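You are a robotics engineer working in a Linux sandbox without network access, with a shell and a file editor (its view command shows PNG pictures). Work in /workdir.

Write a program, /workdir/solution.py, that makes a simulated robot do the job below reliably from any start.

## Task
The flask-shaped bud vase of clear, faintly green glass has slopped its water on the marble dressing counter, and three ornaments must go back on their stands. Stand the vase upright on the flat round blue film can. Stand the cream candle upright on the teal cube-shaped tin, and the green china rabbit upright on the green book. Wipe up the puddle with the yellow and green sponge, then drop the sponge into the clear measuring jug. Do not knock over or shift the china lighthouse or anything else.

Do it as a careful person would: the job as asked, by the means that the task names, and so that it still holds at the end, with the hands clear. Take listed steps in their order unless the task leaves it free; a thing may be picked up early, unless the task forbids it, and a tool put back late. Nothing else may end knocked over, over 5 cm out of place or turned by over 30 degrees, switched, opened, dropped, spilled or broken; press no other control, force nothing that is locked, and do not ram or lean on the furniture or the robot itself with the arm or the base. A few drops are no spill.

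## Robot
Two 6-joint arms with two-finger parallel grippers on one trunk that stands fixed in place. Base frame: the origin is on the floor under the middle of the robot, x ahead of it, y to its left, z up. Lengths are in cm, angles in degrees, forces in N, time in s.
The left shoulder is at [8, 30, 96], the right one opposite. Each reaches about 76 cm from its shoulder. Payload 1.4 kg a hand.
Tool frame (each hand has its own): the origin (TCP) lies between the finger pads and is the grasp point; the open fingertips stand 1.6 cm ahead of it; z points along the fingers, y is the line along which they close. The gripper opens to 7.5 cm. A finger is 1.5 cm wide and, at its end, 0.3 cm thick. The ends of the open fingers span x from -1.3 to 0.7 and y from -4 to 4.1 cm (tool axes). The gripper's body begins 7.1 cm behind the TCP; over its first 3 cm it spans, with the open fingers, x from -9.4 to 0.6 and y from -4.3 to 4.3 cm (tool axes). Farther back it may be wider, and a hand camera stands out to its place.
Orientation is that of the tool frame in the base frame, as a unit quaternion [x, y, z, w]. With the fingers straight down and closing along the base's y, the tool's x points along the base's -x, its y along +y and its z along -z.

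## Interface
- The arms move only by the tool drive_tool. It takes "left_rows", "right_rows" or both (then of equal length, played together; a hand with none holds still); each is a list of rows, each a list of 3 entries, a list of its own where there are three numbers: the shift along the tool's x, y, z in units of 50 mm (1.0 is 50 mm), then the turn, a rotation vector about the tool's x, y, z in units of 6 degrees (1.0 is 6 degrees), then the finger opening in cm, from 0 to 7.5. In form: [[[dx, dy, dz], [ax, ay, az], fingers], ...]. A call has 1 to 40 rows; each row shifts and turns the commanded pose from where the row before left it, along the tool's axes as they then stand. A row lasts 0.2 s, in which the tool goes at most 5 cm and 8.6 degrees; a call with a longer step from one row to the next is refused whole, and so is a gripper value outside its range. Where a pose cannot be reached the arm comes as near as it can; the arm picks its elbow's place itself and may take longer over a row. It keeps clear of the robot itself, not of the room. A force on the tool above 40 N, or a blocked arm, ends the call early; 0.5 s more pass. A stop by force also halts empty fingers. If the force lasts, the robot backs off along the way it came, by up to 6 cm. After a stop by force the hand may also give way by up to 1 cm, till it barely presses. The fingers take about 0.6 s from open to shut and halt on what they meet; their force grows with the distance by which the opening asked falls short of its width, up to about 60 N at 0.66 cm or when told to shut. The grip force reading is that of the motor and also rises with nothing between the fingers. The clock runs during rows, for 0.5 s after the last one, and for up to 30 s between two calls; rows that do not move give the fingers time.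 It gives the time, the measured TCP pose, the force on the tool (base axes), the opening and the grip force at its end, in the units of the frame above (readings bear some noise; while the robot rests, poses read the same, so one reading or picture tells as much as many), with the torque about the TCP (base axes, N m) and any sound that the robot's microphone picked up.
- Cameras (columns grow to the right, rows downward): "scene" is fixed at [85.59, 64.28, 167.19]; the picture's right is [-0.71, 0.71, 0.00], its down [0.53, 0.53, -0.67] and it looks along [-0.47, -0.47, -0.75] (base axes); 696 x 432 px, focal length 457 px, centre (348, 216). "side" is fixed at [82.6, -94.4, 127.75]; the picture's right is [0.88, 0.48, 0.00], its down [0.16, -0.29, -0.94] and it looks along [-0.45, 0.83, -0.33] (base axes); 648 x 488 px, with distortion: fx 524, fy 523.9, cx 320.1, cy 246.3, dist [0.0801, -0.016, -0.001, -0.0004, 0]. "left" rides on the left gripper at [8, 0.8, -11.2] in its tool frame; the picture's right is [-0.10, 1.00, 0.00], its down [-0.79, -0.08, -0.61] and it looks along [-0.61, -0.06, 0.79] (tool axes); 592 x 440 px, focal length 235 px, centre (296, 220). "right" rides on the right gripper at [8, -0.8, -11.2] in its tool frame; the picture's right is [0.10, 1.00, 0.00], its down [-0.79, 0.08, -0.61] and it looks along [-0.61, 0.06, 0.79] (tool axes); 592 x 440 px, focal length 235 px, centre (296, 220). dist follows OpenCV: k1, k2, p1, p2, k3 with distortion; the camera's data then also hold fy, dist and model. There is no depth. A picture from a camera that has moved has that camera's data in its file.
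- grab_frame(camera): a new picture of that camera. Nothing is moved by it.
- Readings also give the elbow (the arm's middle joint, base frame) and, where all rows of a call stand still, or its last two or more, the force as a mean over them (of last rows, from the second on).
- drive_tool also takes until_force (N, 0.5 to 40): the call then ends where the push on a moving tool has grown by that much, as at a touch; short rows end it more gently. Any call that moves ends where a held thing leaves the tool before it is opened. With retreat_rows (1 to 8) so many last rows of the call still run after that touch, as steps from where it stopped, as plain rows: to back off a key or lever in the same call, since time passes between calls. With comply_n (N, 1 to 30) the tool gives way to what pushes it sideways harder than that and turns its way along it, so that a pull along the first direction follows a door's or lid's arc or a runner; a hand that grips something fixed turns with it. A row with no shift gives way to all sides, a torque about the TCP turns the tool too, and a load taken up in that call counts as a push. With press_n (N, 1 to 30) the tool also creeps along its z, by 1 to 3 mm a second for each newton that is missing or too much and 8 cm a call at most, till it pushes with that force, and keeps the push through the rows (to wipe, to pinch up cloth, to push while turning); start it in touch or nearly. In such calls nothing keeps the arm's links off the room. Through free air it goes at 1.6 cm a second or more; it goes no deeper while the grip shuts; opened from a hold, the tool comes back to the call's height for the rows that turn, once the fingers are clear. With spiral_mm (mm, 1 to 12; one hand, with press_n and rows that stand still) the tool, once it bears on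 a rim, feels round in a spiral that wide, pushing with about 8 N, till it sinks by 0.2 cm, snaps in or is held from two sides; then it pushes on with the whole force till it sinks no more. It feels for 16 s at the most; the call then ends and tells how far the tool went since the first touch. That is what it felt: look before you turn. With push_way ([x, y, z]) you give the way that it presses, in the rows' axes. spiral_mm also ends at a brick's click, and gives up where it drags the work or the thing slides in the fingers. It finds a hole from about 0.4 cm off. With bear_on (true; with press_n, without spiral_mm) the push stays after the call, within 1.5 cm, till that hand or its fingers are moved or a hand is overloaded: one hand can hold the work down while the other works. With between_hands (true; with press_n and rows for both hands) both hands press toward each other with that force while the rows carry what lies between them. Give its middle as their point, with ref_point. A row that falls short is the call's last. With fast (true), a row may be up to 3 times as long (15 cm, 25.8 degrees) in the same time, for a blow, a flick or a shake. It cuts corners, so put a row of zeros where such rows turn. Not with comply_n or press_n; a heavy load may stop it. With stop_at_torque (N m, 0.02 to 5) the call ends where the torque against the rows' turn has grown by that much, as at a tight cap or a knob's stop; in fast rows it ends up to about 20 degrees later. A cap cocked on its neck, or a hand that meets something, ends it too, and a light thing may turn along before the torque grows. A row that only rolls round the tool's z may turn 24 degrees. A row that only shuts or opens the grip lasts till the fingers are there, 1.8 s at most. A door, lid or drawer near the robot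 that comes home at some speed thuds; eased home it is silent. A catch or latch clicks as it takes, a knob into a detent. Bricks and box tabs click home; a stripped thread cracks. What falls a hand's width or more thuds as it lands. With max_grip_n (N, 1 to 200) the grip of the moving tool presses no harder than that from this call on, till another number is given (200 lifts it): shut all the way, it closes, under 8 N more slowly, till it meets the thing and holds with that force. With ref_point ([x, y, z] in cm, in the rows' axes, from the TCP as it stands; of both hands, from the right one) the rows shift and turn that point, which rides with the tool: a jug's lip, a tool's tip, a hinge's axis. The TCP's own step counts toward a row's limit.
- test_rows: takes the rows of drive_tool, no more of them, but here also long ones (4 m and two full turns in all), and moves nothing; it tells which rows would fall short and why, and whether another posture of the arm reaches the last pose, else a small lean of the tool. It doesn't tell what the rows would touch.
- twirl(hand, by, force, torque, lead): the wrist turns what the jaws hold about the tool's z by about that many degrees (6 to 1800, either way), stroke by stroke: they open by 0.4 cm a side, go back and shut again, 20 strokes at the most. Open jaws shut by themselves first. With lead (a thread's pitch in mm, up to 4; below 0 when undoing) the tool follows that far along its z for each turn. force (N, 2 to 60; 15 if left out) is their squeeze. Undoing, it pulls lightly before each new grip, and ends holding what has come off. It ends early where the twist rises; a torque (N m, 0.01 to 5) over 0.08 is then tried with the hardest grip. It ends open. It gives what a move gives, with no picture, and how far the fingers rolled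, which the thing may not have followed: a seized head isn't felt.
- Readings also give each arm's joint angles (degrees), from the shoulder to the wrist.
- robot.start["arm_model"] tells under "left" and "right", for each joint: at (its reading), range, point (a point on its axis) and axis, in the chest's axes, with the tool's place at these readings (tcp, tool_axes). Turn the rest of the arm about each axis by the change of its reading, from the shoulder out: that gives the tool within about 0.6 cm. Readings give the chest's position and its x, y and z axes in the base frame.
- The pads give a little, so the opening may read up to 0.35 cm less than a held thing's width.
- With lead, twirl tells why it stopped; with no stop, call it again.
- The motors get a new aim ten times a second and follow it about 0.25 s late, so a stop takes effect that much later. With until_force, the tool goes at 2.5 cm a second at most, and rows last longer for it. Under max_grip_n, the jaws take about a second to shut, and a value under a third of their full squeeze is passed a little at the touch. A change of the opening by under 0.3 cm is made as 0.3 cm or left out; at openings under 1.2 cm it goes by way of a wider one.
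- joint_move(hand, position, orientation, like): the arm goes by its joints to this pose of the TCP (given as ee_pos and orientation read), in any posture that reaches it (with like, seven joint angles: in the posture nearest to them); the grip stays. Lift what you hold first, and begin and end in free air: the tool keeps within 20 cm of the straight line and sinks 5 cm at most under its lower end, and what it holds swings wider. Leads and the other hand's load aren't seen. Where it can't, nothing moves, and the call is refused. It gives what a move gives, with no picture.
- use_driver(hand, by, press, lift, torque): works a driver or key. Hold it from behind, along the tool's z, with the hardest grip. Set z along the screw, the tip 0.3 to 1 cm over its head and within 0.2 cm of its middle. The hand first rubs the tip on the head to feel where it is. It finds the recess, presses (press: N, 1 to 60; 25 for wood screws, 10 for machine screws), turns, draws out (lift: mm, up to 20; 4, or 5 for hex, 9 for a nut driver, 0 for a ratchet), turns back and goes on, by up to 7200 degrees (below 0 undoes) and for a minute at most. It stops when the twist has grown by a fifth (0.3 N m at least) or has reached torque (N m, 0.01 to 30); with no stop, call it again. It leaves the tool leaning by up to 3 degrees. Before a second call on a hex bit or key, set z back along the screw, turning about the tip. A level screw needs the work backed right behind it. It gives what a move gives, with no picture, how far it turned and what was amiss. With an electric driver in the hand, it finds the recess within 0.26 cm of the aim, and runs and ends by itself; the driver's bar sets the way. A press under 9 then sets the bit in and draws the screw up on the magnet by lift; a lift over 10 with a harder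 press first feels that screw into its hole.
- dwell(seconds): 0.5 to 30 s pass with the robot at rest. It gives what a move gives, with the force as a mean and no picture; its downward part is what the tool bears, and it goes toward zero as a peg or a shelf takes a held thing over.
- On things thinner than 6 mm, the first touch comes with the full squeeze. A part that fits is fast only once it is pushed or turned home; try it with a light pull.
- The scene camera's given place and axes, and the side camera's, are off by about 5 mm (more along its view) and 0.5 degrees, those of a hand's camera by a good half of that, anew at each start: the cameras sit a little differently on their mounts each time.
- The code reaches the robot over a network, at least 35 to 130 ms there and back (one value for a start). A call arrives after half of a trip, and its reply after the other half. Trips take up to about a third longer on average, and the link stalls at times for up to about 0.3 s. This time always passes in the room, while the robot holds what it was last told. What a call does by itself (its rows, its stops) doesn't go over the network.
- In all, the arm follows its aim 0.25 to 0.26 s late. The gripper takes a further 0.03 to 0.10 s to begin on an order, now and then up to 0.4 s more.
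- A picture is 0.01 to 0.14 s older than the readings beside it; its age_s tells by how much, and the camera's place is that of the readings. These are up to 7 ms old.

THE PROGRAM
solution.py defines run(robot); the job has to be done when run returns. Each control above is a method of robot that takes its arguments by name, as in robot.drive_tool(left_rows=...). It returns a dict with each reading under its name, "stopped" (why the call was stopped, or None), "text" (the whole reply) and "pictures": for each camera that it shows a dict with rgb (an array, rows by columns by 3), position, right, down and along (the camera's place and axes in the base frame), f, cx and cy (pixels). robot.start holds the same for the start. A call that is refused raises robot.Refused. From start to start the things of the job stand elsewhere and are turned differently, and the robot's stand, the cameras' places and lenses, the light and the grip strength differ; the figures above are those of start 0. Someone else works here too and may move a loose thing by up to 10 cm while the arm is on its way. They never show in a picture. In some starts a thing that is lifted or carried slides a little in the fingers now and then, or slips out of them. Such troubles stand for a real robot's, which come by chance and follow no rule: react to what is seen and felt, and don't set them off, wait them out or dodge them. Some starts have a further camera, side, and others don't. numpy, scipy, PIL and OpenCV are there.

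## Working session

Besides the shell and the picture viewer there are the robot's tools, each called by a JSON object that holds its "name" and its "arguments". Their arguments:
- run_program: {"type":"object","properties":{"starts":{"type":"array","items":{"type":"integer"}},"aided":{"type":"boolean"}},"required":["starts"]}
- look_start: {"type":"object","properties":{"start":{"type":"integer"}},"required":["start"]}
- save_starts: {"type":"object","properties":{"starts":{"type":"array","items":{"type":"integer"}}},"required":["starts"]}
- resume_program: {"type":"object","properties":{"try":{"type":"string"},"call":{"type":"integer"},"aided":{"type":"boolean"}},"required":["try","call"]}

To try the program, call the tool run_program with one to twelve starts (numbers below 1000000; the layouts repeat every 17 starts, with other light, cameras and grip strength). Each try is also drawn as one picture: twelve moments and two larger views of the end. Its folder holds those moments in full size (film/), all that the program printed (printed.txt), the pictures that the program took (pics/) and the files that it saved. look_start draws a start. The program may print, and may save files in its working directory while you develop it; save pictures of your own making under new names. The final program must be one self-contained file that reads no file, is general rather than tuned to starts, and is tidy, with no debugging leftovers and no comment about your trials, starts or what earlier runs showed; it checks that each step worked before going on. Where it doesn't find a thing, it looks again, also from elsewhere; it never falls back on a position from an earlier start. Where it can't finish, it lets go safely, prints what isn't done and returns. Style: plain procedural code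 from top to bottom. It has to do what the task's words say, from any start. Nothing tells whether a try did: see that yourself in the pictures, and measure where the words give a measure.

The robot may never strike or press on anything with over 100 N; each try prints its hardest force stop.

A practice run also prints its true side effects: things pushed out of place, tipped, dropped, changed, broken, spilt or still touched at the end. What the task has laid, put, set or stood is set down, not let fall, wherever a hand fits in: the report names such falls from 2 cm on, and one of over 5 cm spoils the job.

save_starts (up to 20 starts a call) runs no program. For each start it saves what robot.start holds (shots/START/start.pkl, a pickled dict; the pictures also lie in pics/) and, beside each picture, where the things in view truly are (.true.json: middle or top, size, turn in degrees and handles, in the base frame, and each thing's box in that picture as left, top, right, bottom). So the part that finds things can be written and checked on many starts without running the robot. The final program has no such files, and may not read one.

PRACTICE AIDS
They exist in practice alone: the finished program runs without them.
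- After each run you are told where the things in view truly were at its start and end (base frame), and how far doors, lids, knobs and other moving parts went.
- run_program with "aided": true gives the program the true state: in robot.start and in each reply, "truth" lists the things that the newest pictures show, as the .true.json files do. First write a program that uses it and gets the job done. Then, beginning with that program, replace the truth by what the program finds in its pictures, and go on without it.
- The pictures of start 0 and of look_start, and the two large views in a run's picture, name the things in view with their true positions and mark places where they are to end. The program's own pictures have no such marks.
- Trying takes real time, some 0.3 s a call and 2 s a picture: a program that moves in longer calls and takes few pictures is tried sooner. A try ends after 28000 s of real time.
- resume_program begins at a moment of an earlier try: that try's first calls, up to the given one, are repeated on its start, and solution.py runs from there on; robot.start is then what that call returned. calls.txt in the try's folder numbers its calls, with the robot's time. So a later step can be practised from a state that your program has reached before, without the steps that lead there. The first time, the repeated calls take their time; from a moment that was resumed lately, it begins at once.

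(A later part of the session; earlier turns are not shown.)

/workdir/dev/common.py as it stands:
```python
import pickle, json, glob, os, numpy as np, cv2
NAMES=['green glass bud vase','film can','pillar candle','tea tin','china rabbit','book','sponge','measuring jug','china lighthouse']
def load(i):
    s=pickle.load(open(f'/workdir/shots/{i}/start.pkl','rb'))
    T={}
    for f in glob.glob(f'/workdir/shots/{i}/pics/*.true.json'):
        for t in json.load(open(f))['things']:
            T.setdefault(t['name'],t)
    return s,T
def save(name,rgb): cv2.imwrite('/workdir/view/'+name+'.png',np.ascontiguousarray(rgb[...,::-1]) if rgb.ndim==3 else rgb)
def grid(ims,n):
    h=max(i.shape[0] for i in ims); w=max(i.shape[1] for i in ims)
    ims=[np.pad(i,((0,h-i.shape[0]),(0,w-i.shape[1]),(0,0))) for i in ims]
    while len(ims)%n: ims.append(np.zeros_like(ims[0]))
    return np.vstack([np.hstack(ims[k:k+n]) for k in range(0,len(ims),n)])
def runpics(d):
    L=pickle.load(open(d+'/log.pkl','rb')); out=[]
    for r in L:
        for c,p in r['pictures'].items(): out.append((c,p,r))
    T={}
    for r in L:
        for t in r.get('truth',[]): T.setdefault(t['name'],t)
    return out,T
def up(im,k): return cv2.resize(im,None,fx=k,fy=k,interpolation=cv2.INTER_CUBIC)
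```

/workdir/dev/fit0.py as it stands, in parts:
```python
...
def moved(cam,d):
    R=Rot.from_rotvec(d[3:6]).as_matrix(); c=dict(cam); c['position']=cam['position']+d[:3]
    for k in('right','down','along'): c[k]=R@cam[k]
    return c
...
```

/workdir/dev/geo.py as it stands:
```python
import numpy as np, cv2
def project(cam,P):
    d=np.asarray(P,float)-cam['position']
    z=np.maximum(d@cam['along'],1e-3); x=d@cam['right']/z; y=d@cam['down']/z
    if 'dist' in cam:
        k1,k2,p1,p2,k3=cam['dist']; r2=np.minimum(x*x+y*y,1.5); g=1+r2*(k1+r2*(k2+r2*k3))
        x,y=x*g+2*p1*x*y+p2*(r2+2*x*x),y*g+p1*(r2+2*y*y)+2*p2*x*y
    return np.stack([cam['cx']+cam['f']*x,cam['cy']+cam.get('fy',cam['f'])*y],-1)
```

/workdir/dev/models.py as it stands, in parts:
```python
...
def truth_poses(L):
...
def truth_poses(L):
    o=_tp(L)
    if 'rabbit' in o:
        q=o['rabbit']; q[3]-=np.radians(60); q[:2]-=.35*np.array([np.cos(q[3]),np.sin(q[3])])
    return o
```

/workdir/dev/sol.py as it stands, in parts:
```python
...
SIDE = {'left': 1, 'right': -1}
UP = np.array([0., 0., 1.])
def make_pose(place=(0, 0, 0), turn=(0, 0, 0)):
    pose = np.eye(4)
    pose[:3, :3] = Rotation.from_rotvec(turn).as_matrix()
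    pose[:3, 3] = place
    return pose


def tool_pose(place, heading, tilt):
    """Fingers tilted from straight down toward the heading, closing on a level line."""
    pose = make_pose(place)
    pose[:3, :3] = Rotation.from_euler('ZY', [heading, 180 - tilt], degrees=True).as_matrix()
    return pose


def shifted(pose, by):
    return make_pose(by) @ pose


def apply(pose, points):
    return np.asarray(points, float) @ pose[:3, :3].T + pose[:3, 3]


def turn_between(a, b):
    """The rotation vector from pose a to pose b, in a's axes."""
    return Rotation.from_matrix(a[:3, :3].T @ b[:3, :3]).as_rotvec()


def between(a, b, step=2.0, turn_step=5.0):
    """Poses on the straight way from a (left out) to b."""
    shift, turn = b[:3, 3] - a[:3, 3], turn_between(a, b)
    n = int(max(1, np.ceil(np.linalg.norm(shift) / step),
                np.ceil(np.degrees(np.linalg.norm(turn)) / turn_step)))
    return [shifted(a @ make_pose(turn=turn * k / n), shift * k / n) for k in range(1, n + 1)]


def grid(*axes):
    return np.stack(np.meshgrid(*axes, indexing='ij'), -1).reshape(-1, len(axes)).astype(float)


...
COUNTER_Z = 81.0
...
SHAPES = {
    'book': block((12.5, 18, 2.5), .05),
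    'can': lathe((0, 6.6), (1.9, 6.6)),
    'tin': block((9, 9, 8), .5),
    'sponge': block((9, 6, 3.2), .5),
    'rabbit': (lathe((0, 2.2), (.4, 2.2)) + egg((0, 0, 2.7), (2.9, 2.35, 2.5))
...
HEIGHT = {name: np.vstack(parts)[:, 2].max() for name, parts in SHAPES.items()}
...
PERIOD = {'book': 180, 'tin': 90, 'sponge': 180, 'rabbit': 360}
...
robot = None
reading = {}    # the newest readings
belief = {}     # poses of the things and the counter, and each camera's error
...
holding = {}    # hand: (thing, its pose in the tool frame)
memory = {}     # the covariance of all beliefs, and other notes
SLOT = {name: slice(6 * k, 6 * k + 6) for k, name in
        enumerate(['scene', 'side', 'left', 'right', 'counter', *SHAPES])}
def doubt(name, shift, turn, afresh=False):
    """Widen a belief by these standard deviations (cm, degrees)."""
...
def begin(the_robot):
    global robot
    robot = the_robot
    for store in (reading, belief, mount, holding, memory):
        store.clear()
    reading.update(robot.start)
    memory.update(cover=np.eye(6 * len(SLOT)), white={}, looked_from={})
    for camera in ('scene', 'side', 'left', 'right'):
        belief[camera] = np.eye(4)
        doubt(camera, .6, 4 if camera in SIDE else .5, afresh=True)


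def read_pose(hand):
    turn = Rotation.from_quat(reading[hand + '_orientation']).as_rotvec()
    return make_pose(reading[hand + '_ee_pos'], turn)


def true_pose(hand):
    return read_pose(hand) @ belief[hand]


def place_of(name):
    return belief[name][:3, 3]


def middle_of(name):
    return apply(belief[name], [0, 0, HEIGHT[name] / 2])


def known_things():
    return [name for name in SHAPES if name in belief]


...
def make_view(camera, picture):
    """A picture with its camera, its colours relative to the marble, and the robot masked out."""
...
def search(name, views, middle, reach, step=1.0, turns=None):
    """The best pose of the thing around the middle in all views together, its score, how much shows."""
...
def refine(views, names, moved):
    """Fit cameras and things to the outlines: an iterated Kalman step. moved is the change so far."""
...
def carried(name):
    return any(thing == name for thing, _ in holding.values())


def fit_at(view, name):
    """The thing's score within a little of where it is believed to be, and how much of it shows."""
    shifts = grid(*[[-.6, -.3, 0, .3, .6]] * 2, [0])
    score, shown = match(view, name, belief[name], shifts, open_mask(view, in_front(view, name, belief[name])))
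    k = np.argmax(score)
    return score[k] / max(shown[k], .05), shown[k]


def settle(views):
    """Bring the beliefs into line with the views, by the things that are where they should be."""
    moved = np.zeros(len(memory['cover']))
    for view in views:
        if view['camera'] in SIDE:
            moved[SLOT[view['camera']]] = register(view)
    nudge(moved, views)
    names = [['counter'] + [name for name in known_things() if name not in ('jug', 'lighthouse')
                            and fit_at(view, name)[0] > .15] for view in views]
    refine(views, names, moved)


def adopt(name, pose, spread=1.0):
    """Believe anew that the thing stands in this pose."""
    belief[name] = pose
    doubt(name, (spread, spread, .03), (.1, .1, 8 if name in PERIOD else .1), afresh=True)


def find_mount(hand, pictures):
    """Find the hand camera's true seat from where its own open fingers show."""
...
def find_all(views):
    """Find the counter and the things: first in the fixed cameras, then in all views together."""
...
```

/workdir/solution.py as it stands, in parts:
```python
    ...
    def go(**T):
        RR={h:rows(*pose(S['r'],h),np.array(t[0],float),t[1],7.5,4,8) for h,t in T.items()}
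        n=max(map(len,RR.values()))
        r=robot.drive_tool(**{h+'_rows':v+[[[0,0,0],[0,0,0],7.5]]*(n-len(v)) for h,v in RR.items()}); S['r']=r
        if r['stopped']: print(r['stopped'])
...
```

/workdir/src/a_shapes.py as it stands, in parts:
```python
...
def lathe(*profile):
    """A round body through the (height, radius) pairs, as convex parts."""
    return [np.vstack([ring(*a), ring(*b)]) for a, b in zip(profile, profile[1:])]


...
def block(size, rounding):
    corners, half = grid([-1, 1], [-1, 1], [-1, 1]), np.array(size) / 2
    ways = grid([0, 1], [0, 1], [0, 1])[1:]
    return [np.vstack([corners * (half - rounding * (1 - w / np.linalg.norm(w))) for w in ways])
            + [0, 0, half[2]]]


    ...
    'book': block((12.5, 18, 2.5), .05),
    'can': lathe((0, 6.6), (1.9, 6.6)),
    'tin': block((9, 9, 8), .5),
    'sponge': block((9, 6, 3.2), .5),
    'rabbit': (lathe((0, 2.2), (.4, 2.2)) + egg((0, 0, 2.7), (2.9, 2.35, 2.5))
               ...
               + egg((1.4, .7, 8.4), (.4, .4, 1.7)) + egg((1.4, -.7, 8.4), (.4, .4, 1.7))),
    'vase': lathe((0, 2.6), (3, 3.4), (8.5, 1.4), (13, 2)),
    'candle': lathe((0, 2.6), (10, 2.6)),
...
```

```bash
cd /workdir; python3 - <<'E'
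import sys; sys.path.insert(0,'dev')
import common as C
s,T=C.load(0)
m=s['arm_model']['left']; print(m.keys() if isinstance(m,dict) else len(m))
for k,v in m.items(): print(k,str(v)[:300])
E
python3 - <<'E'
import re
p='/workdir/src/a_shapes.py'; s=open(p).read()
s=s.replace("lathe((0, 6.6), (1.9, 6.6))","lathe((0, 6.45), (1.9, 6.52))")
s=s.replace("block((9, 9, 8), .5)","block((8.95, 8.95, 8), .55)")
s=s.replace("block((9, 6, 3.2), .5)","block((9, 6, 3.2), .35)")
s=s.replace("lathe((0, 2.6), (3, 3.4), (8.5, 1.4), (13, 2))","lathe((0, 2.5), (3, 3.3), (8.5, 1.35), (13, 2))")
open(p,'w').write(s)
E
```

```text
dict_keys(['at', 'range', 'point', 'axis', 'slides', 'tcp', 'tool_axes'])
at [0.33, 7.92, 0.0, 118.25, 53.95, 89.66, -0.2]
range [[-148.0, 173.0], [-88.0, 118.0], [0.0, 0.0], [2.0, 175.0], [-88.0, 88.0], [2.0, 178.0], [-118.0, 118.0]]
point [[6.0, 30.0, -4.09], [8.0, 29.99, 0.0], [8.0, 29.99, 0.0], [11.64, 29.97, 26.15], [34.95, 29.83, 16.53], [38.89, 29.81, 9.12], [34.93, 29.81, 5.6]]
axis [[0.0, 0.0, -1.0], [0.0057, 1.0, 0.0], [0.0, 0.0, 0.0], [0.0057, 1.0, 0.0], [0.0057, 1.0, 0.0], [1.0, -0.0057, -0.0021], [0.0021, 0.006, 1.0]]
slides [False, False, False, False, False, False, False]
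tcp [30.5, 29.78, -7.49]
tool_axes [[-1.0, 0.0091, 0.0021], [0.0091, 0.9999, -0.006], [-0.0021, -0.006, -1.0]]
```

```bash
cd /workdir; cat > src/c_move.py <<'E'

# ---------------------------------------------------------------- reach and room

OPEN = 7.5
UPPER_ARM, FOREARM = 26.4, 25.22
# What a thing takes up, as upright prisms: half length, half width, corner radius, height.
BULK = {
    'book': [(6.25, 9, 0, 2.5)],
    'can': [(0, 0, 6.6, 1.9)],
    'tin': [(4, 4, .5, 8)],
    'sponge': [(4.5, 3, 0, 3.2)],
    'rabbit': [(0, 0, 3.5, 7.5), (0, 0, 2, 10.1)],
    'vase': [(0, 0, 3.4, 5), (0, 0, 2.2, 13)],
    'candle': [(0, 0, 2.6, 10.6)],
    'lighthouse': [(0, 0, 3, 1.5), (0, 0, 2.2, 12.7)],
    'jug': [(0, 0, 6, 14.5), (0, 0, 8.5, 12.5)],
}
# The clutter at the back of the counter: how far behind the front edge it begins, how high it is.
CLUTTER = [(28, 7), (34, 22)]
# The hand as balls (x, y, z, radius) in the tool frame; a finger's y counts from its inner face.
FINGER_BALLS = np.array([[-.1, .1, 1, .7], [-.6, 0, -.4, 1.1], [-1.2, 0, -2.3, 1.6],
                         [-.8, .9, -4.8, 1.6], [-3.6, .9, -5, 1.6], [-6, .9, -6.8, 1.6]])
BODY_BALLS = np.vstack([grid([-7.6, -4.3, -1], [-2.8, 0, 2.8], [-8.6], [2]),
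                        [[-4.4, 0, -12.5, 3.2], [-4.4, 0, -17, 3.2], [-10.5, 0, -17, 4], [-4.4, 0, -23, 4.5],
                         [3, 0, -12.5, 1.5], [8.3, 0, -11.8, 2.4]]])
IMPOSSIBLE = 100


def joint_room(hand, poses):
    """How many degrees the joints have to spare at these poses; below zero is out of reach."""
    poses = poses @ np.linalg.inv(belief[hand])
    x, z = poses[..., :3, 0], poses[..., :3, 2]
    wrist = poses[..., :3, 3] - 16.61 * z - 4.43 * x - [6, 30 * SIDE[hand], 96]
    radius = np.hypot(wrist[..., 0], wrist[..., 1])
    out = wrist * [1, 1, 0] / radius[..., None]
    pitch = np.arctan2((z * out).sum(-1), z[..., 2]) % (2 * np.pi)
    swing = np.arcsin((z * np.cross(UP, out)).sum(-1))
    level = out * np.cos(pitch)[..., None] - UP * np.sin(pitch)[..., None]
    roll = np.arctan2((np.cross(level, x) * z).sum(-1), (level * x).sum(-1))
    ahead, above = radius - 2 - 7.41 * np.sin(pitch), wrist[..., 2] - 7.41 * np.cos(pitch)
    stretch = (ahead ** 2 + above ** 2 - UPPER_ARM ** 2 - FOREARM ** 2) / (2 * UPPER_ARM * FOREARM)
    elbow = np.arccos(np.clip(stretch, -1, 1))
    shoulder = np.arctan2(ahead, above) - np.arctan2(FOREARM * np.sin(elbow), UPPER_ARM + FOREARM * np.cos(elbow))
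    flex = pitch - shoulder - elbow - np.radians(13.75)
    elbow, flex, swing, roll = np.abs(np.degrees([elbow, flex, swing, roll]))
    return np.min([elbow / 2 - 9 - 100 * np.maximum(stretch - 1, 0), 150 - elbow,
                   88 - flex, 70 - swing, 116 - roll, 3 * (radius - 8)], 0)


def outside(a, b):
    """The signed distance from a corner, given the signed distances from its two faces."""
    return np.hypot(np.maximum(a, 0), np.maximum(b, 0)) + np.minimum(np.maximum(a, b), 0)


def gap_to(name, points):
    x, y, z = np.moveaxis(apply(np.linalg.inv(belief[name]), points), -1, 0)
    return np.min([outside(outside(abs(x) - length, abs(y) - width) - radius, abs(z - top / 2) - top / 2)
                   for length, width, radius, top in BULK[name]], 0)


def hand_balls(opening):
    finger = FINGER_BALLS + [0, opening / 2, 0, 0]
    return np.vstack([finger, finger * [1, -1, 1, 1], BODY_BALLS])


def thing_balls(name, pose):
    points = np.vstack(SHAPES[name])
    return np.c_[apply(pose, points[::len(points) // 30 | 1]), np.zeros(len(points))[::len(points) // 30 | 1]]


def clearance(poses, balls, leave_out=()):
    """At each pose, the least gap between the balls and what stands about."""
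    points = np.einsum('...ij,kj->...ki', poses[..., :3, :3], balls[:, :3]) + poses[..., None, :3, 3]
    back, height = points[..., 0] - place_of('counter')[0], points[..., 2] - COUNTER_Z
    gaps = [outside(start - back, height - top) for start, top in CLUTTER]
    gaps += [gap_to(name, points) for name in known_things() if name not in leave_out and not carried(name)]
    over_counter = 2.5 * (outside(-back, height) - balls[:, 3])
    return np.minimum(np.min(gaps, 0) - balls[:, 3], over_counter).min(-1)


def price(hand, poses, balls, leave_out=()):
    """What speaks against each pose: little room in the joints, or little room round the hand."""
    gap, room = clearance(poses, balls, leave_out), joint_room(hand, poses)
    return (np.maximum(3.5 - gap, 0) ** 2 / 2 + IMPOSSIBLE * (gap < .2)
            + (np.clip(14 - room, 0, 60) / 6) ** 2 + IMPOSSIBLE * (room < 2))


def bent_ways(hand, start, goal, bends):
    """Ways from start to goal, each bent at two stops: by share, rise, pull, swerve and lean."""
    knots = np.concatenate([np.zeros_like(bends[:, :1]), bends, np.zeros_like(bends[:, :1])], 1)
    knots[:, -1, 0] = 1
    blend = np.maximum(0, 1 - np.abs(np.linspace(0, 3, 25)[:, None] - np.arange(4)))
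    share, rise, pull, swerve, lean = np.moveaxis(blend @ knots, -1, 0)[..., None]
    places = start[:3, 3] + share * (goal[:3, 3] - start[:3, 3])
    out = (places - [6, 30 * SIDE[hand], 0]) * [1, 1, 0]
    out /= np.linalg.norm(out, axis=-1, keepdims=True)
    across = np.cross(UP, out)
    turns = (Rotation.from_rotvec((-np.radians(lean) * across).reshape(-1, 3)) * Rotation.from_matrix(start[:3, :3])
             * Rotation.from_rotvec((share * turn_between(start, goal)).reshape(-1, 3)))
    ways = np.tile(np.eye(4), (*places.shape[:2], 1, 1))
    ways[..., :3, :3] = turns.as_matrix().reshape(*places.shape, 3)
    ways[..., :3, 3] = places + rise * UP - pull * out + swerve * across
    return ways


def find_way(hand, start, goal, balls, leaning):
    """A short way with room to spare, as poses, and the price of its worst pose."""
    draw = np.random.default_rng(0)
    best = np.array([[.25, 0, 0, 0, 0], [.75, 0, 0, 0, 0]])
    for spread in (1, 1, .5, .3, .15):
        bends = best + spread * draw.standard_normal((50, 2, 5)) * [.2, 7, 7, 4, leaning]
        bends[0] = best
        bends[..., 0] = np.clip(bends[..., 0], 0, 1)
        bends[..., 4] = np.clip(bends[..., 4], -3 * leaning, 3 * leaning)
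        ways = bent_ways(hand, start, goal, bends)
        prices = price(hand, ways, balls)
        steps = np.linalg.norm(np.diff(ways[..., :3, 3], axis=1), axis=-1)
        total = (prices[:, 1:] * (steps + .3)).sum(1) + steps.sum(1) + .1 * np.abs(bends[..., 4]).sum(1)
        k = np.argmin(total)
        best = bends[k]
    return ways[k, 2::2], prices[k, 3:-2].max()


# ---------------------------------------------------------------- moving

def send(rows, **options):
    """Play rows for one or both hands; the reason, if they were cut short."""
    before = {hand: read_pose(hand) for hand in rows}
    count = max(map(len, rows.values()))
    for some in rows.values():
        some += [[[0, 0, 0], [0, 0, 0], some[-1][2]]] * (count - len(some))
    for first in range(0, count, 40):
        reading.update(robot.drive_tool(**{hand + '_rows': some[first:first + 40]
                                           for hand, some in rows.items()}, **options))
        if reading['stopped']:
            note('   stopped:', reading['stopped'])  #DBG
            break
    for hand, pose in before.items():
        way = np.linalg.norm(read_pose(hand)[:3, 3] - pose[:3, 3])
        way += np.degrees(np.linalg.norm(turn_between(pose, read_pose(hand)))) / 3
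        doubt(hand, min(.04 + .015 * way, .5), min(.15 + .04 * way, 1.5))
        if hand in holding:
            name, seat = holding[hand]
            belief[name] = true_pose(hand) @ seat
    return reading['stopped']


def rows_along(hand, way, pace):
    rows, last = [], read_pose(hand)
    for goal in way:
        for pose in between(last, goal @ np.linalg.inv(belief[hand]), pace, min(8, 3 * pace)):
            shift = last[:3, :3].T @ (pose[:3, 3] - last[:3, 3])
            rows.append([(shift / 5).tolist(), (np.degrees(turn_between(last, pose)) / 6).tolist(), memory[hand]])
            last = pose
    return rows


def drive(hand, way, pace=3.0, **options):
    """Take the hand through the poses, by at most pace cm a row."""
    return send({hand: rows_along(hand, way, pace)}, **options)


def miss(hand, goal):
    """How far the hand is from the goal, in cm, with 6 degrees counted as one."""
    pose = true_pose(hand)
    return max(np.linalg.norm(goal[:3, 3] - pose[:3, 3]), np.degrees(np.linalg.norm(turn_between(pose, goal))) / 6)


def move(hand, goal, pace=1.5, within=.3):
    """Go straight to the goal and make up for what the soft joints lag; False if held up."""
    for _ in range(3):
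        if miss(hand, goal) < within:
            break
        if drive(hand, [goal], pace):
            return False
    return miss(hand, goal) < within + .8


def travel(hand, goal):
    """Go round whatever is in the way to the goal; False if there is no way or it was held up."""
    balls, leaning = hand_balls(reading[hand + '_width']), 12
    if hand in holding:
        balls, leaning = np.vstack([balls, thing_balls(*holding[hand])]), 3
    way, worst = find_way(hand, true_pose(hand), goal, balls, leaning)
    note('   travel', hand, goal[:3, 3].round(1), 'worst %.1f' % worst)  #DBG
    if worst > IMPOSSIBLE or drive(hand, way, 2.5 if hand in holding else 3.5):
        return False
    return move(hand, goal, within=.8)


def set_fingers(hand, opening, **options):
    memory[hand] = opening
    send({hand: [[[0, 0, 0], [0, 0, 0], opening]] * 3}, **options)


def backed(pose, distance):
    return pose @ make_pose([0, 0, -distance])
E
python3 - <<'E'
p='/workdir/src/b_see.py'; s=open(p).read()
s=s.replace("""    memory.update(cover=np.eye(6 * len(SLOT)), white={}, looked_from={})
""","""    memory.update(cover=np.eye(6 * len(SLOT)), white={}, lost=set(), left=7.5, right=7.5)
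""")
s+='''

# ---------------------------------------------------------------- keeping track

def grab(cameras):
    """New views from those of the cameras that there are."""
    views = []
    for camera in cameras:
        if camera in robot.start['pictures']:
            views.append(make_view(camera, robot.grab_frame(camera=camera)['pictures'][camera]))
    return views


def evidence(views, name):
    """The thing's score where it is believed to be, over all views, and how much of it shows."""
    scores, shown = np.array([fit_at(view, name) for view in views]).T
    return scores @ shown / max(shown.sum(), .05), shown.sum()


def follow(views, name):
    """Find a thing again that is no longer where it was. True if it has been moved."""
    score, shown = evidence(views, name)
    if shown < .4 or score > .4:
        if shown >= .4:
            memory['lost'].discard(name)
        return False
    around = belief[name].copy()
    around[2, 3] = COUNTER_Z
    pose, new_score, new_shown = search(name, views, around, (12, 12))
    note('   follow', name, 'was %.2f/%.2f new %.2f/%.2f' % (score, shown, new_score, new_shown), (pose[:3, 3] - place_of(name)).round(1))  #DBG
    if new_score > max(.3, score + .2):
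        adopt(name, pose)
        memory['lost'].discard(name)
        return True
    if score < .05 and shown > .6:
        memory['lost'].add(name)
    return False


def track_held(view):
    """See how the thing now sits in the hand whose camera took the view."""
    hand = view['camera']
    name, seat = holding[hand]
    belief[name] = true_pose(hand) @ seat
    doubt(name, .5, 4, afresh=True)
    refine([view], [[name]], np.zeros(len(memory['cover'])))
    holding[hand] = name, np.linalg.inv(true_pose(hand)) @ belief[name]


def look(*cameras):
    """Take pictures and bring all beliefs up to date."""
    views = grab(cameras)
    settle(views)
    if any([follow(views, name) for name in known_things() if not carried(name)]):
        settle(views)
    for view in views:
        if view['camera'] in holding:
            track_held(view)
    report(views)  #DBG
    return views
'''
s=s.replace("""                            and fit_at(view, name)[0] > .15] for view in views]""","""                            and not carried(name) and fit_at(view, name)[0] > .15] for view in views]""")
open(p,'w').write(s)
E
cat > src/d_job.py <<'E'

# ---------------------------------------------------------------- taking and setting down

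STAND_OF = {'vase': 'can', 'candle': 'tin', 'rabbit': 'book'}
# Per thing: height of the grasp, width there, distance of the last look before it, squeeze in N.
HOLD = {'vase': (9, 3.5, 7.5, 25), 'candle': (6.5, 5.2, 7.5, 25),
        'rabbit': (3, 4.7, 9, 25), 'sponge': (2.5, 6, 5, 15)}


def home_pose(hand):
    return tool_pose([26, 32 * SIDE[hand], 106], -10 * SIDE[hand], 22)


def survey():
    """Raise both hands over the counter's edge and find everything."""
    send({hand: rows_along(hand, [shifted(read_pose(hand), [-2, 0, 9])], 3) for hand in SIDE})
    send({hand: rows_along(hand, [tool_pose([33, 24 * side, 108], -10 * side, 20)], 3)
          for hand, side in SIDE.items()})
    views = []
    for hand in SIDE:
        picture = robot.grab_frame(camera=hand)['pictures'][hand]
        find_mount(hand, [robot.start['pictures'][hand], picture])
        views.append(make_view(hand, picture))
    send({hand: rows_along(hand, [home_pose(hand)], 3) for hand in SIDE})
    views += grab(['scene', 'side'])
    find_all(views)
    report(views)  #DBG


def grasps_of(name):
    """The ways to hold the thing, as tool poses in its own frame, and a price for each."""
    headings = {'rabbit': grid([0, 180], [-24, -12, 0, 12, 24]).sum(1), 'sponge': [0, 180]}
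    options = grid(headings.get(name, np.arange(0, 360, 10)), np.arange(0, 71, 7),
                   [0, -8, 8, -16, 16] if name in headings else [0])
    poses, prices = [], []
    for heading, tilt, lean in options:
        pose = tool_pose(UP * HOLD[name][0], heading, tilt) @ make_pose(turn=[np.radians(lean), 0, 0])
        rear = apply(np.linalg.inv(pose), np.vstack(SHAPES[name]))[:, 2].min()
        shallow = max(0, -6.3 - rear)
        poses.append(backed(pose, shallow))
        askew = abs((heading + 90) % 180 - 90) if name in headings else 0
        liked = 0 if name == 'sponge' else 30
        prices.append(2 * shallow + (lean / 9) ** 2 + (askew / 20) ** 2 + ((tilt - liked) / 22) ** 2)
    return np.array(poses), np.array(prices)


def setting_poses(name, spot):
    """The poses in which the thing may stand on the spot, and a price for turning it so far."""
    spins = np.arange(-90, 91, 10)
    axes = belief[name][:3, :3]
    yaw = np.arctan2(axes[1, 0], axes[0, 0])
    return np.array([make_pose(spot, UP * (yaw + np.radians(spin))) for spin in spins]), (spins / 70) ** 2


def price_at(hand, name, poses):
    """The price of the hand at these poses round the thing, backed off from it, and lifting it."""
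    balls = hand_balls(OPEN)
    stages = [poses, backed(poses, HOLD[name][2] / 2), backed(poses, HOLD[name][2] + 3), shifted(poses, 4 * UP)]
    return np.max([price(hand, stage, balls, [name]) for stage in stages], 0)


def choose_grasp(name, spot):
    """The best hand and grasp for taking the thing and setting it on the spot, and their price."""
    grasps, own_prices = grasps_of(name)
    goals, spin_prices = setting_poses(name, spot)
    best = (np.inf, None, None)
    for hand in SIDE:
        prices = own_prices + price_at(hand, name, belief[name] @ grasps)
        able = np.flatnonzero(prices < IMPOSSIBLE)
        if len(able):
            prices = prices[able] + (price_at(hand, name, goals @ grasps[able, None]) + spin_prices).min(1)
            if prices.min() < best[0]:
                best = (prices.min(), hand, grasps[able[prices.argmin()]])
    return best


def close_in(hand, name, grasp):
    """Bring the open fingers round the thing, looking on the way; False if it moves or is lost."""
    planned, distance = belief[name].copy(), HOLD[name][2]
    if not travel(hand, backed(planned @ grasp, distance + 4)):
        return False
    for stop in (distance, distance / 2, 0, 0):
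        doubt(name, (.3, .3, 0), (0, 0, 2 if name in PERIOD else 0))
        look(hand, 'scene') if stop == distance else look(hand)
        swung = np.degrees(np.linalg.norm(turn_between(planned, belief[name])))
        if name in memory['lost'] or np.linalg.norm(place_of(name) - planned[:3, 3]) > 2 or swung > 15:
            return False
        goal = backed(belief[name] @ grasp, stop)
        off = apply(np.linalg.inv(goal), true_pose(hand)[:3, 3])
        if stop and np.hypot(*off[:2]) > .6 and not move(hand, backed(goal, -off[2])):
            return False
        if not move(hand, goal):
            return False
    return True


def take(hand, name, grasp):
    """Grip the thing and lift it a little; False, with the fingers open again, if that fails."""
    _, width, _, squeeze = HOLD[name]
    if close_in(hand, name, grasp):
        tell('before grip', hand)  #DBG
        set_fingers(hand, 0, max_grip_n=squeeze)
        tell('gripped', hand)  #DBG
        if abs(reading[hand + '_width'] - width) < 1.3:
            seat = np.linalg.inv(true_pose(hand)) @ belief[name]
            seat[1, 3] -= apply(seat, UP * HOLD[name][0])[1]
            holding[hand] = name, seat
            drive(hand, [shifted(true_pose(hand), 4 * UP)], 1)
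            tell('lifted', hand)  #DBG
            if still_held(hand):
                look(hand)
                return True
    withdraw(hand, name)
    return False


def still_held(hand):
    if hand in holding and reading[hand + '_width'] < 1.5:
        name, _ = holding.pop(hand)
        note('   DROPPED', name)  #DBG
        put_at(name, place_of(name) * [1, 1, 0] + COUNTER_Z * UP)
    return hand in holding


def put_at(name, spot):
    """Believe that the thing, turned as it is, now stands upright on the spot."""
    axes = belief[name][:3, :3]
    adopt(name, make_pose(spot, UP * np.arctan2(axes[1, 0], axes[0, 0])), .5)


def withdraw(hand, name):
    """Open the fingers and draw them back from the thing."""
    if reading[hand + '_width'] < OPEN - .3:
        set_fingers(hand, OPEN)
    rear = apply(np.linalg.inv(true_pose(hand)), apply(belief[name], np.vstack(SHAPES[name])))[:, 2].min()
    if rear < 4:
        drive(hand, [backed(true_pose(hand), 4 - rear)], 1.5)


def top_of(name):
    return apply(belief[name], UP * HEIGHT[name])


def set_down(hand, name, stand):
    """Carry the held thing over its stand, lower it till it is borne and let go."""
    for _ in range(4):
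        goals, spin_prices = setting_poses(name, top_of(stand))
        poses = goals @ np.linalg.inv(holding[hand][1])
        goal = goals[np.argmin(price_at(hand, name, poses) + spin_prices)]
        arrived = travel(hand, shifted(goal, 3.5 * UP) @ np.linalg.inv(holding[hand][1]))
        tell('over', hand)  #DBG
        if not still_held(hand):
            return False
        look(hand, 'scene', 'side')
        if arrived and np.linalg.norm(top_of(stand) - goal[:3, 3]) < 2:
            break
    goal[:3, 3] = top_of(stand)
    move(hand, shifted(goal, 1.8 * UP) @ np.linalg.inv(holding[hand][1]), 1)
    look(hand)
    for _ in range(7):
        tell('lower %.2f' % (place_of(name)[2] - top_of(stand)[2]), hand)  #DBG
        drive(hand, [shifted(true_pose(hand), -.5 * UP)], .5)
    tell('lower %.2f' % (place_of(name)[2] - top_of(stand)[2]), hand)  #DBG
    drive(hand, [shifted(true_pose(hand), .7 * UP)], .5)
    tell('eased', hand)  #DBG
    holding.pop(hand)
    put_at(name, np.r_[place_of(name)[:2], top_of(stand)[2]])
    withdraw(hand, name)
    look(hand)
    return True


def stand_up(name):
    stand = STAND_OF[name]
    for _ in range(4):
        cost, hand, grasp = choose_grasp(name, top_of(stand))
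        if hand:  #DBG
            pose = belief[name] @ grasp  #DBG
            note('PLAN', name, hand, 'cost %.1f' % cost, 'heading %.0f tilt %.0f' % (np.degrees(np.arctan2(-pose[0, 1], pose[1, 1])), np.degrees(np.arccos(-pose[2, 2]))))  #DBG
        if cost > IMPOSSIBLE:
            return False
        done = take(hand, name, grasp) and set_down(hand, name, stand)
        travel(hand, home_pose(hand))
        look(hand, 'scene', 'side')
        if done:
            return True


def run(the_robot):
    begin(the_robot)
    survey()
    for name in STAND_OF:
        stand_up(name)
E
cat > dev/tail.py <<'E'


# ================================================================ dev wrapper
import pickle, traceback, time as _time
_KEY = dict(zip(['vase','can','candle','tin','rabbit','book','sponge','jug','lighthouse'],['green glass bud vase','film can','pillar candle','tea tin','china rabbit','book','sponge','measuring jug','china lighthouse']))
_LOG = []; _TRUE = {}; _HOOK = []
def note(*a): print('[%d]' % (len(_LOG) - 1), *a)
def _truth():
    out = {}
    for k, n in _KEY.items():
        if n in _TRUE:
            t = _TRUE[n]; c = np.array(t['centre'], float)
            if k == 'jug' and 'yaw' in t: c[:2] -= 1.5 * np.array([np.cos(np.radians(t['yaw'])), np.sin(np.radians(t['yaw']))])
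            if k == 'rabbit' and 'yaw' in t: c[:2] -= .35 * np.array([np.cos(np.radians(t['yaw'] - 60)), np.sin(np.radians(t['yaw'] - 60))])
            out[k] = c
    return out
def tell(what, hand):
    s = ''
    if hand in holding and _KEY[holding[hand][0]] in _TRUE:
        t = _TRUE[_KEY[holding[hand][0]]]; s = 'true %s tilt %s foot %s' % (t['centre'], t.get('tilt'), t.get('foot_top_z'))
    note('  ', what, true_pose(hand)[:3, 3].round(2), 'w', reading[hand + '_width'], 'g', reading[hand + '_grasp_force'], 'F', reading[hand + '_contact_force'], s)
def report(views):
    T = _truth(); s = ''
    for n in known_things():
        sc, sh = evidence(views, n)
        if sh > .3:
            s += ' %s:%.1f' % (n[:4], sc)
            if n in T:
                e = middle_of(n) - T[n]
                if np.linalg.norm(e) > .9 or carried(n): s += str(e.round(1)).replace(' ', ',').replace(',,', ',')
    for n in SHAPES:
        if n not in belief or n in memory['lost']: s += ' NO-' + n
    h = views[0]['camera']
    if h in SIDE: s += ' | %s %s' % (belief[h][:3, 3].round(1), np.degrees(Rotation.from_matrix(belief[h][:3, :3]).as_rotvec()).round(1))
    if h in holding: s += ' lean %.0f' % np.degrees(np.arccos(belief[holding[h][0]][2, 2]))
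    note('  look', ''.join(v['camera'][:2] for v in views), s)
    for f in _HOOK: f(views)
class _Rec:
    def __init__(self, r):
        self.r = r; self.start = r.start; self.Refused = r.Refused; self.keep(('start', {}, r.start))
    def keep(self, item):
        _LOG.append(item)
        if isinstance(item[2], dict):
            for t in item[2].get('truth') or []: _TRUE[t['name']] = t
    def __getattr__(self, name):
        def call(**k):
            try: out = getattr(self.r, name)(**k)
            except self.Refused as e:
                self.keep((name, k, str(e))); raise
            self.keep((name, k, out)); return out
        return call
_run = run
def run(r):
    np.set_printoptions(suppress=True, linewidth=200)
    _LOG.clear(); _TRUE.clear(); t = _time.process_time()
    import sys, io
    real, sys.stdout = sys.stdout, io.StringIO()
    try: _run(_Rec(r))
    except Exception: print(traceback.format_exc())
    text, sys.stdout = sys.stdout.getvalue(), real
    if getattr(r, 'replay', False): print(text); return
    open('notes.txt', 'w').write(text)
    pickle.dump(_LOG, open('log.pkl', 'wb'))
    print('\n'.join(l for l in text.split('\n') if l and (l[0] != '[' or any(w in l for w in ('DROPPED', 'FAIL')))))
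    print('calls', len(_LOG), 'cpu %.0f' % (_time.process_time() - t), 'sim', reading.get('time'))
E
cat > dev/build.sh <<'E'
cd /workdir
cat src/[a-z]_*.py dev/tail.py > dev/sol.py
cat src/[a-z]_*.py | grep -v '#DBG' > dev/final.py
E
sh dev/build.sh; cat > dev/t_plan.py <<'E'
import time, types, sys
import sol
from sol import *
import common as C
from models import truth_poses
for i in range(17):
    s,T=C.load(i); tp=truth_poses(T.values())
    begin(types.SimpleNamespace(start=s))
    key=[t for n,t in T.items() if 'scan key' in n]
    belief['counter']=make_pose([key[0]['centre'][0]-31 if key else 39,0,81])
    for n,p in tp.items(): belief[n]=make_pose(p[:3],UP*p[3])
    out=''; t=time.time()
    for n,st in STAND_OF.items():
        cost,hand,g=choose_grasp(n,top_of(st))
        if hand is None: out+=f' | {n} NONE'; continue
        pose=belief[n]@g
        goals,sp=setting_poses(n,top_of(st)); k=np.argmin(price_at(hand,n,goals@g)+sp)
        w1=find_way(hand,home_pose(hand),backed(pose,HOLD[n][2]+4),hand_balls(7.5),12)[1]
        holding[hand]=n,np.linalg.inv(g)
        w2=find_way(hand,shifted(pose,4*UP),shifted(goals[k]@g,3.5*UP),np.vstack([hand_balls(4),thing_balls(*holding[hand])]),3)[1]
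        holding.clear()
        out+=f' | {n} {hand[0]} c{cost:.1f} h{np.degrees(np.arctan2(-pose[0,1],pose[1,1])):.0f} t{np.degrees(np.arccos(-pose[2,2])):.0f} spin{(k-9)*10} w{w1:.1f},{w2:.1f}'
        belief[n]=goals[k]
    print(i,out,round(time.time()-t,1))
E
cd dev; python3 t_plan.py
```

```text
0  | vase l c0.5 h-30 t42 spin0 w0.0,0.0 | candle r c0.0 h-20 t28 spin0 w0.0,0.1 | rabbit r c2.6 h76 t42 spin-30 w0.0,0.0 2.3
1  | vase l c1.2 h-22 t49 spin0 w0.0,0.0 | candle r c0.5 h6 t42 spin0 w0.0,0.1 | rabbit r c5.1 h65 t43 spin-10 w0.0,0.0 1.8
2  | vase l c0.9 h-15 t49 spin0 w0.0,0.1 | candle r c1.3 h-57 t42 spin40 w0.0,0.0 | rabbit r c2.1 h-40 t42 spin0 w0.0,0.0 2.2
3  | vase l c0.3 h-37 t42 spin0 w0.0,0.0 | candle r c0.1 h-19 t35 spin0 w0.0,0.1 | rabbit r c3.3 h-41 t49 spin0 w0.0,0.0 3.1
4  | vase l c0.3 h-41 t42 spin0 w0.0,0.0 | candle r c0.3 h1 t42 spin0 w0.0,0.2 | rabbit r c2.0 h21 t35 spin0 w0.0,0.0 2.0
5  | vase l c0.5 h-24 t42 spin0 w0.0,0.0 | candle r c0.3 h-13 t42 spin0 w0.0,0.1 | rabbit r c2.0 h66 t35 spin-10 w0.0,0.0 2.0
6  | vase l c0.3 h-40 t42 spin0 w0.0,0.0 | candle r c0.3 h8 t42 spin0 w0.0,0.1 | rabbit r c2.2 h19 t42 spin0 w0.0,0.0 2.0
7  | vase r c1.7 h19 t56 spin0 w0.0,0.3 | candle r c0.0 h-27 t28 spin0 w0.0,0.0 | rabbit r c2.1 h-39 t42 spin0 w0.0,0.0 2.5
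8  | vase l c0.7 h-35 t49 spin0 w0.0,0.0 | candle r c0.3 h-14 t42 spin0 w0.0,0.0 | rabbit r c4.5 h-61 t42 spin0 w0.0,0.0 2.8
9  | vase l c1.4 h-27 t56 spin0 w0.0,0.0 | candle r c0.7 h-10 t49 spin0 w0.0,0.1 | rabbit r c2.1 h53 t42 spin-10 w0.0,0.0 2.0
10  | vase r c151.3 h3 t70 spin40 w0.1,0.2 | candle r c1.1 h6 t49 spin0 w0.0,0.1 | rabbit r c4.7 h-41 t35 spin0 w0.0,0.0 2.4
11  | vase l c0.8 h-37 t49 spin10 w0.0,0.1 | candle r c0.7 h8 t49 spin0 w0.0,0.1 | rabbit r c2.0 h24 t35 spin-10 w0.0,0.0 2.5
12  | vase l c0.1 h-12 t35 spin0 w0.0,0.0 | candle r c0.9 h-42 t42 spin40 w0.0,0.1 | rabbit r c2.0 h28 t35 spin0 w0.0,0.0 1.9
13  | vase l c1.0 h-32 t49 spin0 w0.0,0.0 | candle r c0.3 h-19 t42 spin0 w0.0,0.0 | rabbit r c2.7 h78 t35 spin-40 w0.0,0.0 1.8
14  | vase l c0.7 h-30 t42 spin20 w0.0,0.0 | candle r c0.6 h3 t42 spin0 w0.0,0.0 | rabbit r c3.6 h62 t42 spin-10 w0.0,0.0 1.8
15  | vase l c0.0 h-46 t28 spin10 w0.0,0.0 | candle r c0.0 h-18 t28 spin0 w0.0,0.3 | rabbit r c2.7 h94 t28 spin-50 w0.1,0.0 2.0
16  | vase l c0.1 h-9 t35 spin0 w0.0,0.0 | candle r c0.5 h12 t42 spin0 w0.0,0.0 | rabbit r c4.9 h-58 t43 spin0 w0.1,0.0 2.1
```

```bash
cd /workdir; sh dev/build.sh; cp dev/sol.py solution.py
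```

```text
(no output)
```

{"name": "run_program", "arguments": {"starts": [0], "aided": true}}

```text
start 0: the program ran to its end; ended at 114 s after 102 calls; force stops 0; side effects: sponge was laid on the spill, not wiped over it; china rabbit was let fall 3 cm into its place; picture: runs/006_start0/film.png
truly, at the start (base frame, cm): green glass bud vase middle [55.5, -2.7, 87.5], turned 150.0 degrees; film can middle [55.0, 12.0, 82.0], turned 0.0 degrees; pillar candle middle [44.4, -14.3, 86.0], turned -180.0 degrees; tea tin middle [53.9, -28.8, 85.0], turned -175.0 degrees; china rabbit middle [38.6, -26.2, 86.0], turned -32.0 degrees; book middle [46.7, -47.0, 82.3], turned 122.0 degrees; sponge middle [40.9, 20.4, 82.7]; measuring jug middle [50.8, 41.3, 88.3], turned 162.0 degrees; china lighthouse middle [53.1, -18.7, 87.3], turned 111.0 degrees; photo scanner scan key middle [65.0, -26.0, 86.4], slid to -0.0 (shut 0.0, open 0.4); penny coin middle [48.0, 59.0, 81.5], turned -78.0 degrees; penlight battery middle [67.0, 28.8, 82.1], turned 0.0 degrees; penlight battery middle [67.0, 32.8, 82.1], turned 0.0 degrees; mounted photo middle [65.5, -41.0, 81.1], turned -93.0 degrees; battery tray middle [67.0, 31.0, 81.6], turned -90.0 degrees; penlight battery middle [67.0, 24.8, 82.1], turned 0.0 degrees
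truly, at the end (base frame, cm): green glass bud vase middle [55.4, 11.8, 89.4], turned 151.0 degrees; film can middle [55.0, 12.0, 82.0], turned 0.0 degrees; pillar candle middle [55.1, -29.2, 94.0], turned 175.0 degrees; tea tin middle [53.9, -28.8, 85.0], turned -175.0 degrees; china rabbit middle [40.3, -29.4, 86.0], turned -33.0 degrees; book middle [46.7, -47.0, 82.3], turned 122.0 degrees; sponge middle [40.9, 20.4, 82.7]; measuring jug middle [50.8, 41.3, 88.3], turned 162.0 degrees; china lighthouse middle [53.1, -18.7, 87.3], turned 111.0 degrees; penny coin middle [48.0, 59.0, 81.5], turned -78.0 degrees; photo scanner scan key middle [65.0, -26.0, 86.4], slid to -0.0 (shut 0.0, open 0.4); nickel coin middle [47.8, 62.9, 81.5], turned -112.0 degrees
truly, parts that move: photo scanner scan key slides from 0 (shut) to 4 (open) mm: -0 at the start, -0 to -0 on the way, -0 at the end; photo scanner lamp carriage slides from 0 (shut) to 230 (open) mm: 0 at the start, 0 to 0 on the way, 0 at the end; keepsakes top drawer slides from 0 (shut) to 360 (open) mm: 0 at the start, 0 to 0 on the way, 0 at the end; photo scanner lid turns from 0 (shut) to 100 (open) degrees: -0 at the start, -0 to -0 on the way, -0 at the end; hair dryer switch turns from 0 (shut) to 100 (open) degrees: 0 at the start, 0 to 0 on the way, 0 at the end; packing top drawer slides from 0 (shut) to 360 (open) mm: 0 at the start, 0 to 0 on the way, 0 at the end
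26] w 5.0 g 23.5 F [6.8, 2.1, 6.7] true [55.0, -29.2, 94.1] tilt 1 foot [89.0, 99.1]
[70]    lower 0.04 [ 54.93 -28.97  95.2 ] w 5.0 g 22.2 F [3.5, 1.6, 7.3] true [55.1, -29.2, 94.0] tilt 0 foot [89.0, 99.0]
[71]    eased [ 54.91 -28.96  95.24] w 5.0 g 22.1 F [-0.8, 1.0, 1.8] true [55.1, -29.2, 94.0] tilt 0 foot [89.0, 99.0]
[74]   look ri  book:1.0 tin:1.0 cand:0.9 ligh:0.6 | [ 0.4 -0.  -0. ] [ 0.3  3.7 -1.7]
[74]    travel right [ 26. -32. 106.] worst 0.0
[78]   look riscsi  book:0.7 can:0.8 tin:0.8 spon:0.8 rabb:0.6 vase:0.6 cand:0.5 ligh:0.5 jug:0.7 | [ 0.2  0.1 -0. ] [-1.   3.1 -0.2]
[78] PLAN rabbit right cost 2.7 heading 80 tilt 35
[78]    travel right [ 37.4 -33.4  95. ] worst 0.0
[81]    follow book was 0.37/0.73 new 0.49/0.82 [ 0.6 -0.4  0. ]
[81]   look risc  book:0.4 can:0.8 tin:0.8 spon:0.8 rabb:0.6 vase:0.6 cand:0.6 ligh:0.6 jug:0.7 | [-0.1 -0.3  0.2] [-2.3 -0.1  0.8]
[83]   look ri  can:0.9 tin:1.0 spon:0.7 rabb:0.8 vase:0.6 cand:0.6 jug:0.6 | [ 0.1 -0.1  0.2] [-2.6  0.1  1. ]
[85]   look ri  can:0.9 tin:1.0 spon:0.7 rabb:0.6 vase:0.7 cand:0.7 jug:0.5 | [ 0.2 -0.1  0.2] [-2.6  0.6  0.9]
[88]   look ri  tin:1.0 spon:0.8 rabb:0.7 | [ 0.1 -0.1  0.1] [-3.   1.1  0.9]
[90]    before grip [ 39.03 -26.18  84.32] w 7.49 g 0.1 F [0.4, 0.1, -0.1] 
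[91]    gripped [ 39.07 -26.05  84.4 ] w 4.79 g 21.8 F [-0.1, -0.4, 0.2] 
[92]    lifted [ 38.56 -25.99  87.56] w 4.79 g 21.8 F [1.1, -0.3, -2.6] true [38.2, -26.2, 89.2] tilt 1 foot [84.1, 94.3]
[93]   look ri  tin:0.9 spon:0.6 rabb:0.6[,0.3,0.4,-0.6] ligh:0.6 | [ 0.2 -0.1  0.2] [-2.7  1.2  1.1] lean 6
[93]    travel right [ 46.5 -47.8  90.9] worst 0.0
[94]    stopped: stopped in row 5 (right hand): the held thing left the tool; the commanded pose is now the measured one
[94]    over [ 42.22 -34.24  91.59] w 1.73 g 0.1 F [0.8, -0.5, 0.1] true [40.3, -29.4, 86.0] tilt 0 foot [81.0, 91.1]
[97]   look riscsi  book:0.7 can:0.8 tin:0.8 spon:0.8 rabb:-0.3[,1.9,-4.3,6.7] vase:0.5 cand:0.6 ligh:0.7 jug:0.8 | [ 0.1 -0.   0.3] [-2.6  0.5  1.2] lean 6
[97]    travel right [ 46.4 -47.7  90.9] worst 0.0
[98]    over [ 46.36 -47.63  91.06] w 0.0 g 29.8 F [-8.8, 5.2, -1.7] true [40.3, -29.4, 86.0] tilt 0 foot [81.0, 91.1]
[98]    DROPPED rabbit
[98]    travel right [ 26. -32. 106.] worst 0.1
[102]    follow rabbit was -0.08/2.73 new -0.08/3.00 [-7.4 -2.   0. ]
[102]   look riscsi  book:0.6 can:0.8 tin:0.8 spon:0.8 rabb:-0.1[,6.4,-17.9,,0.,] vase:0.6 cand:0.5 ligh:0.6 jug:0.7 NO-rabbit | [ 0.4 -0.1 -0.1] [-1.1  2.9 -0.4]
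```

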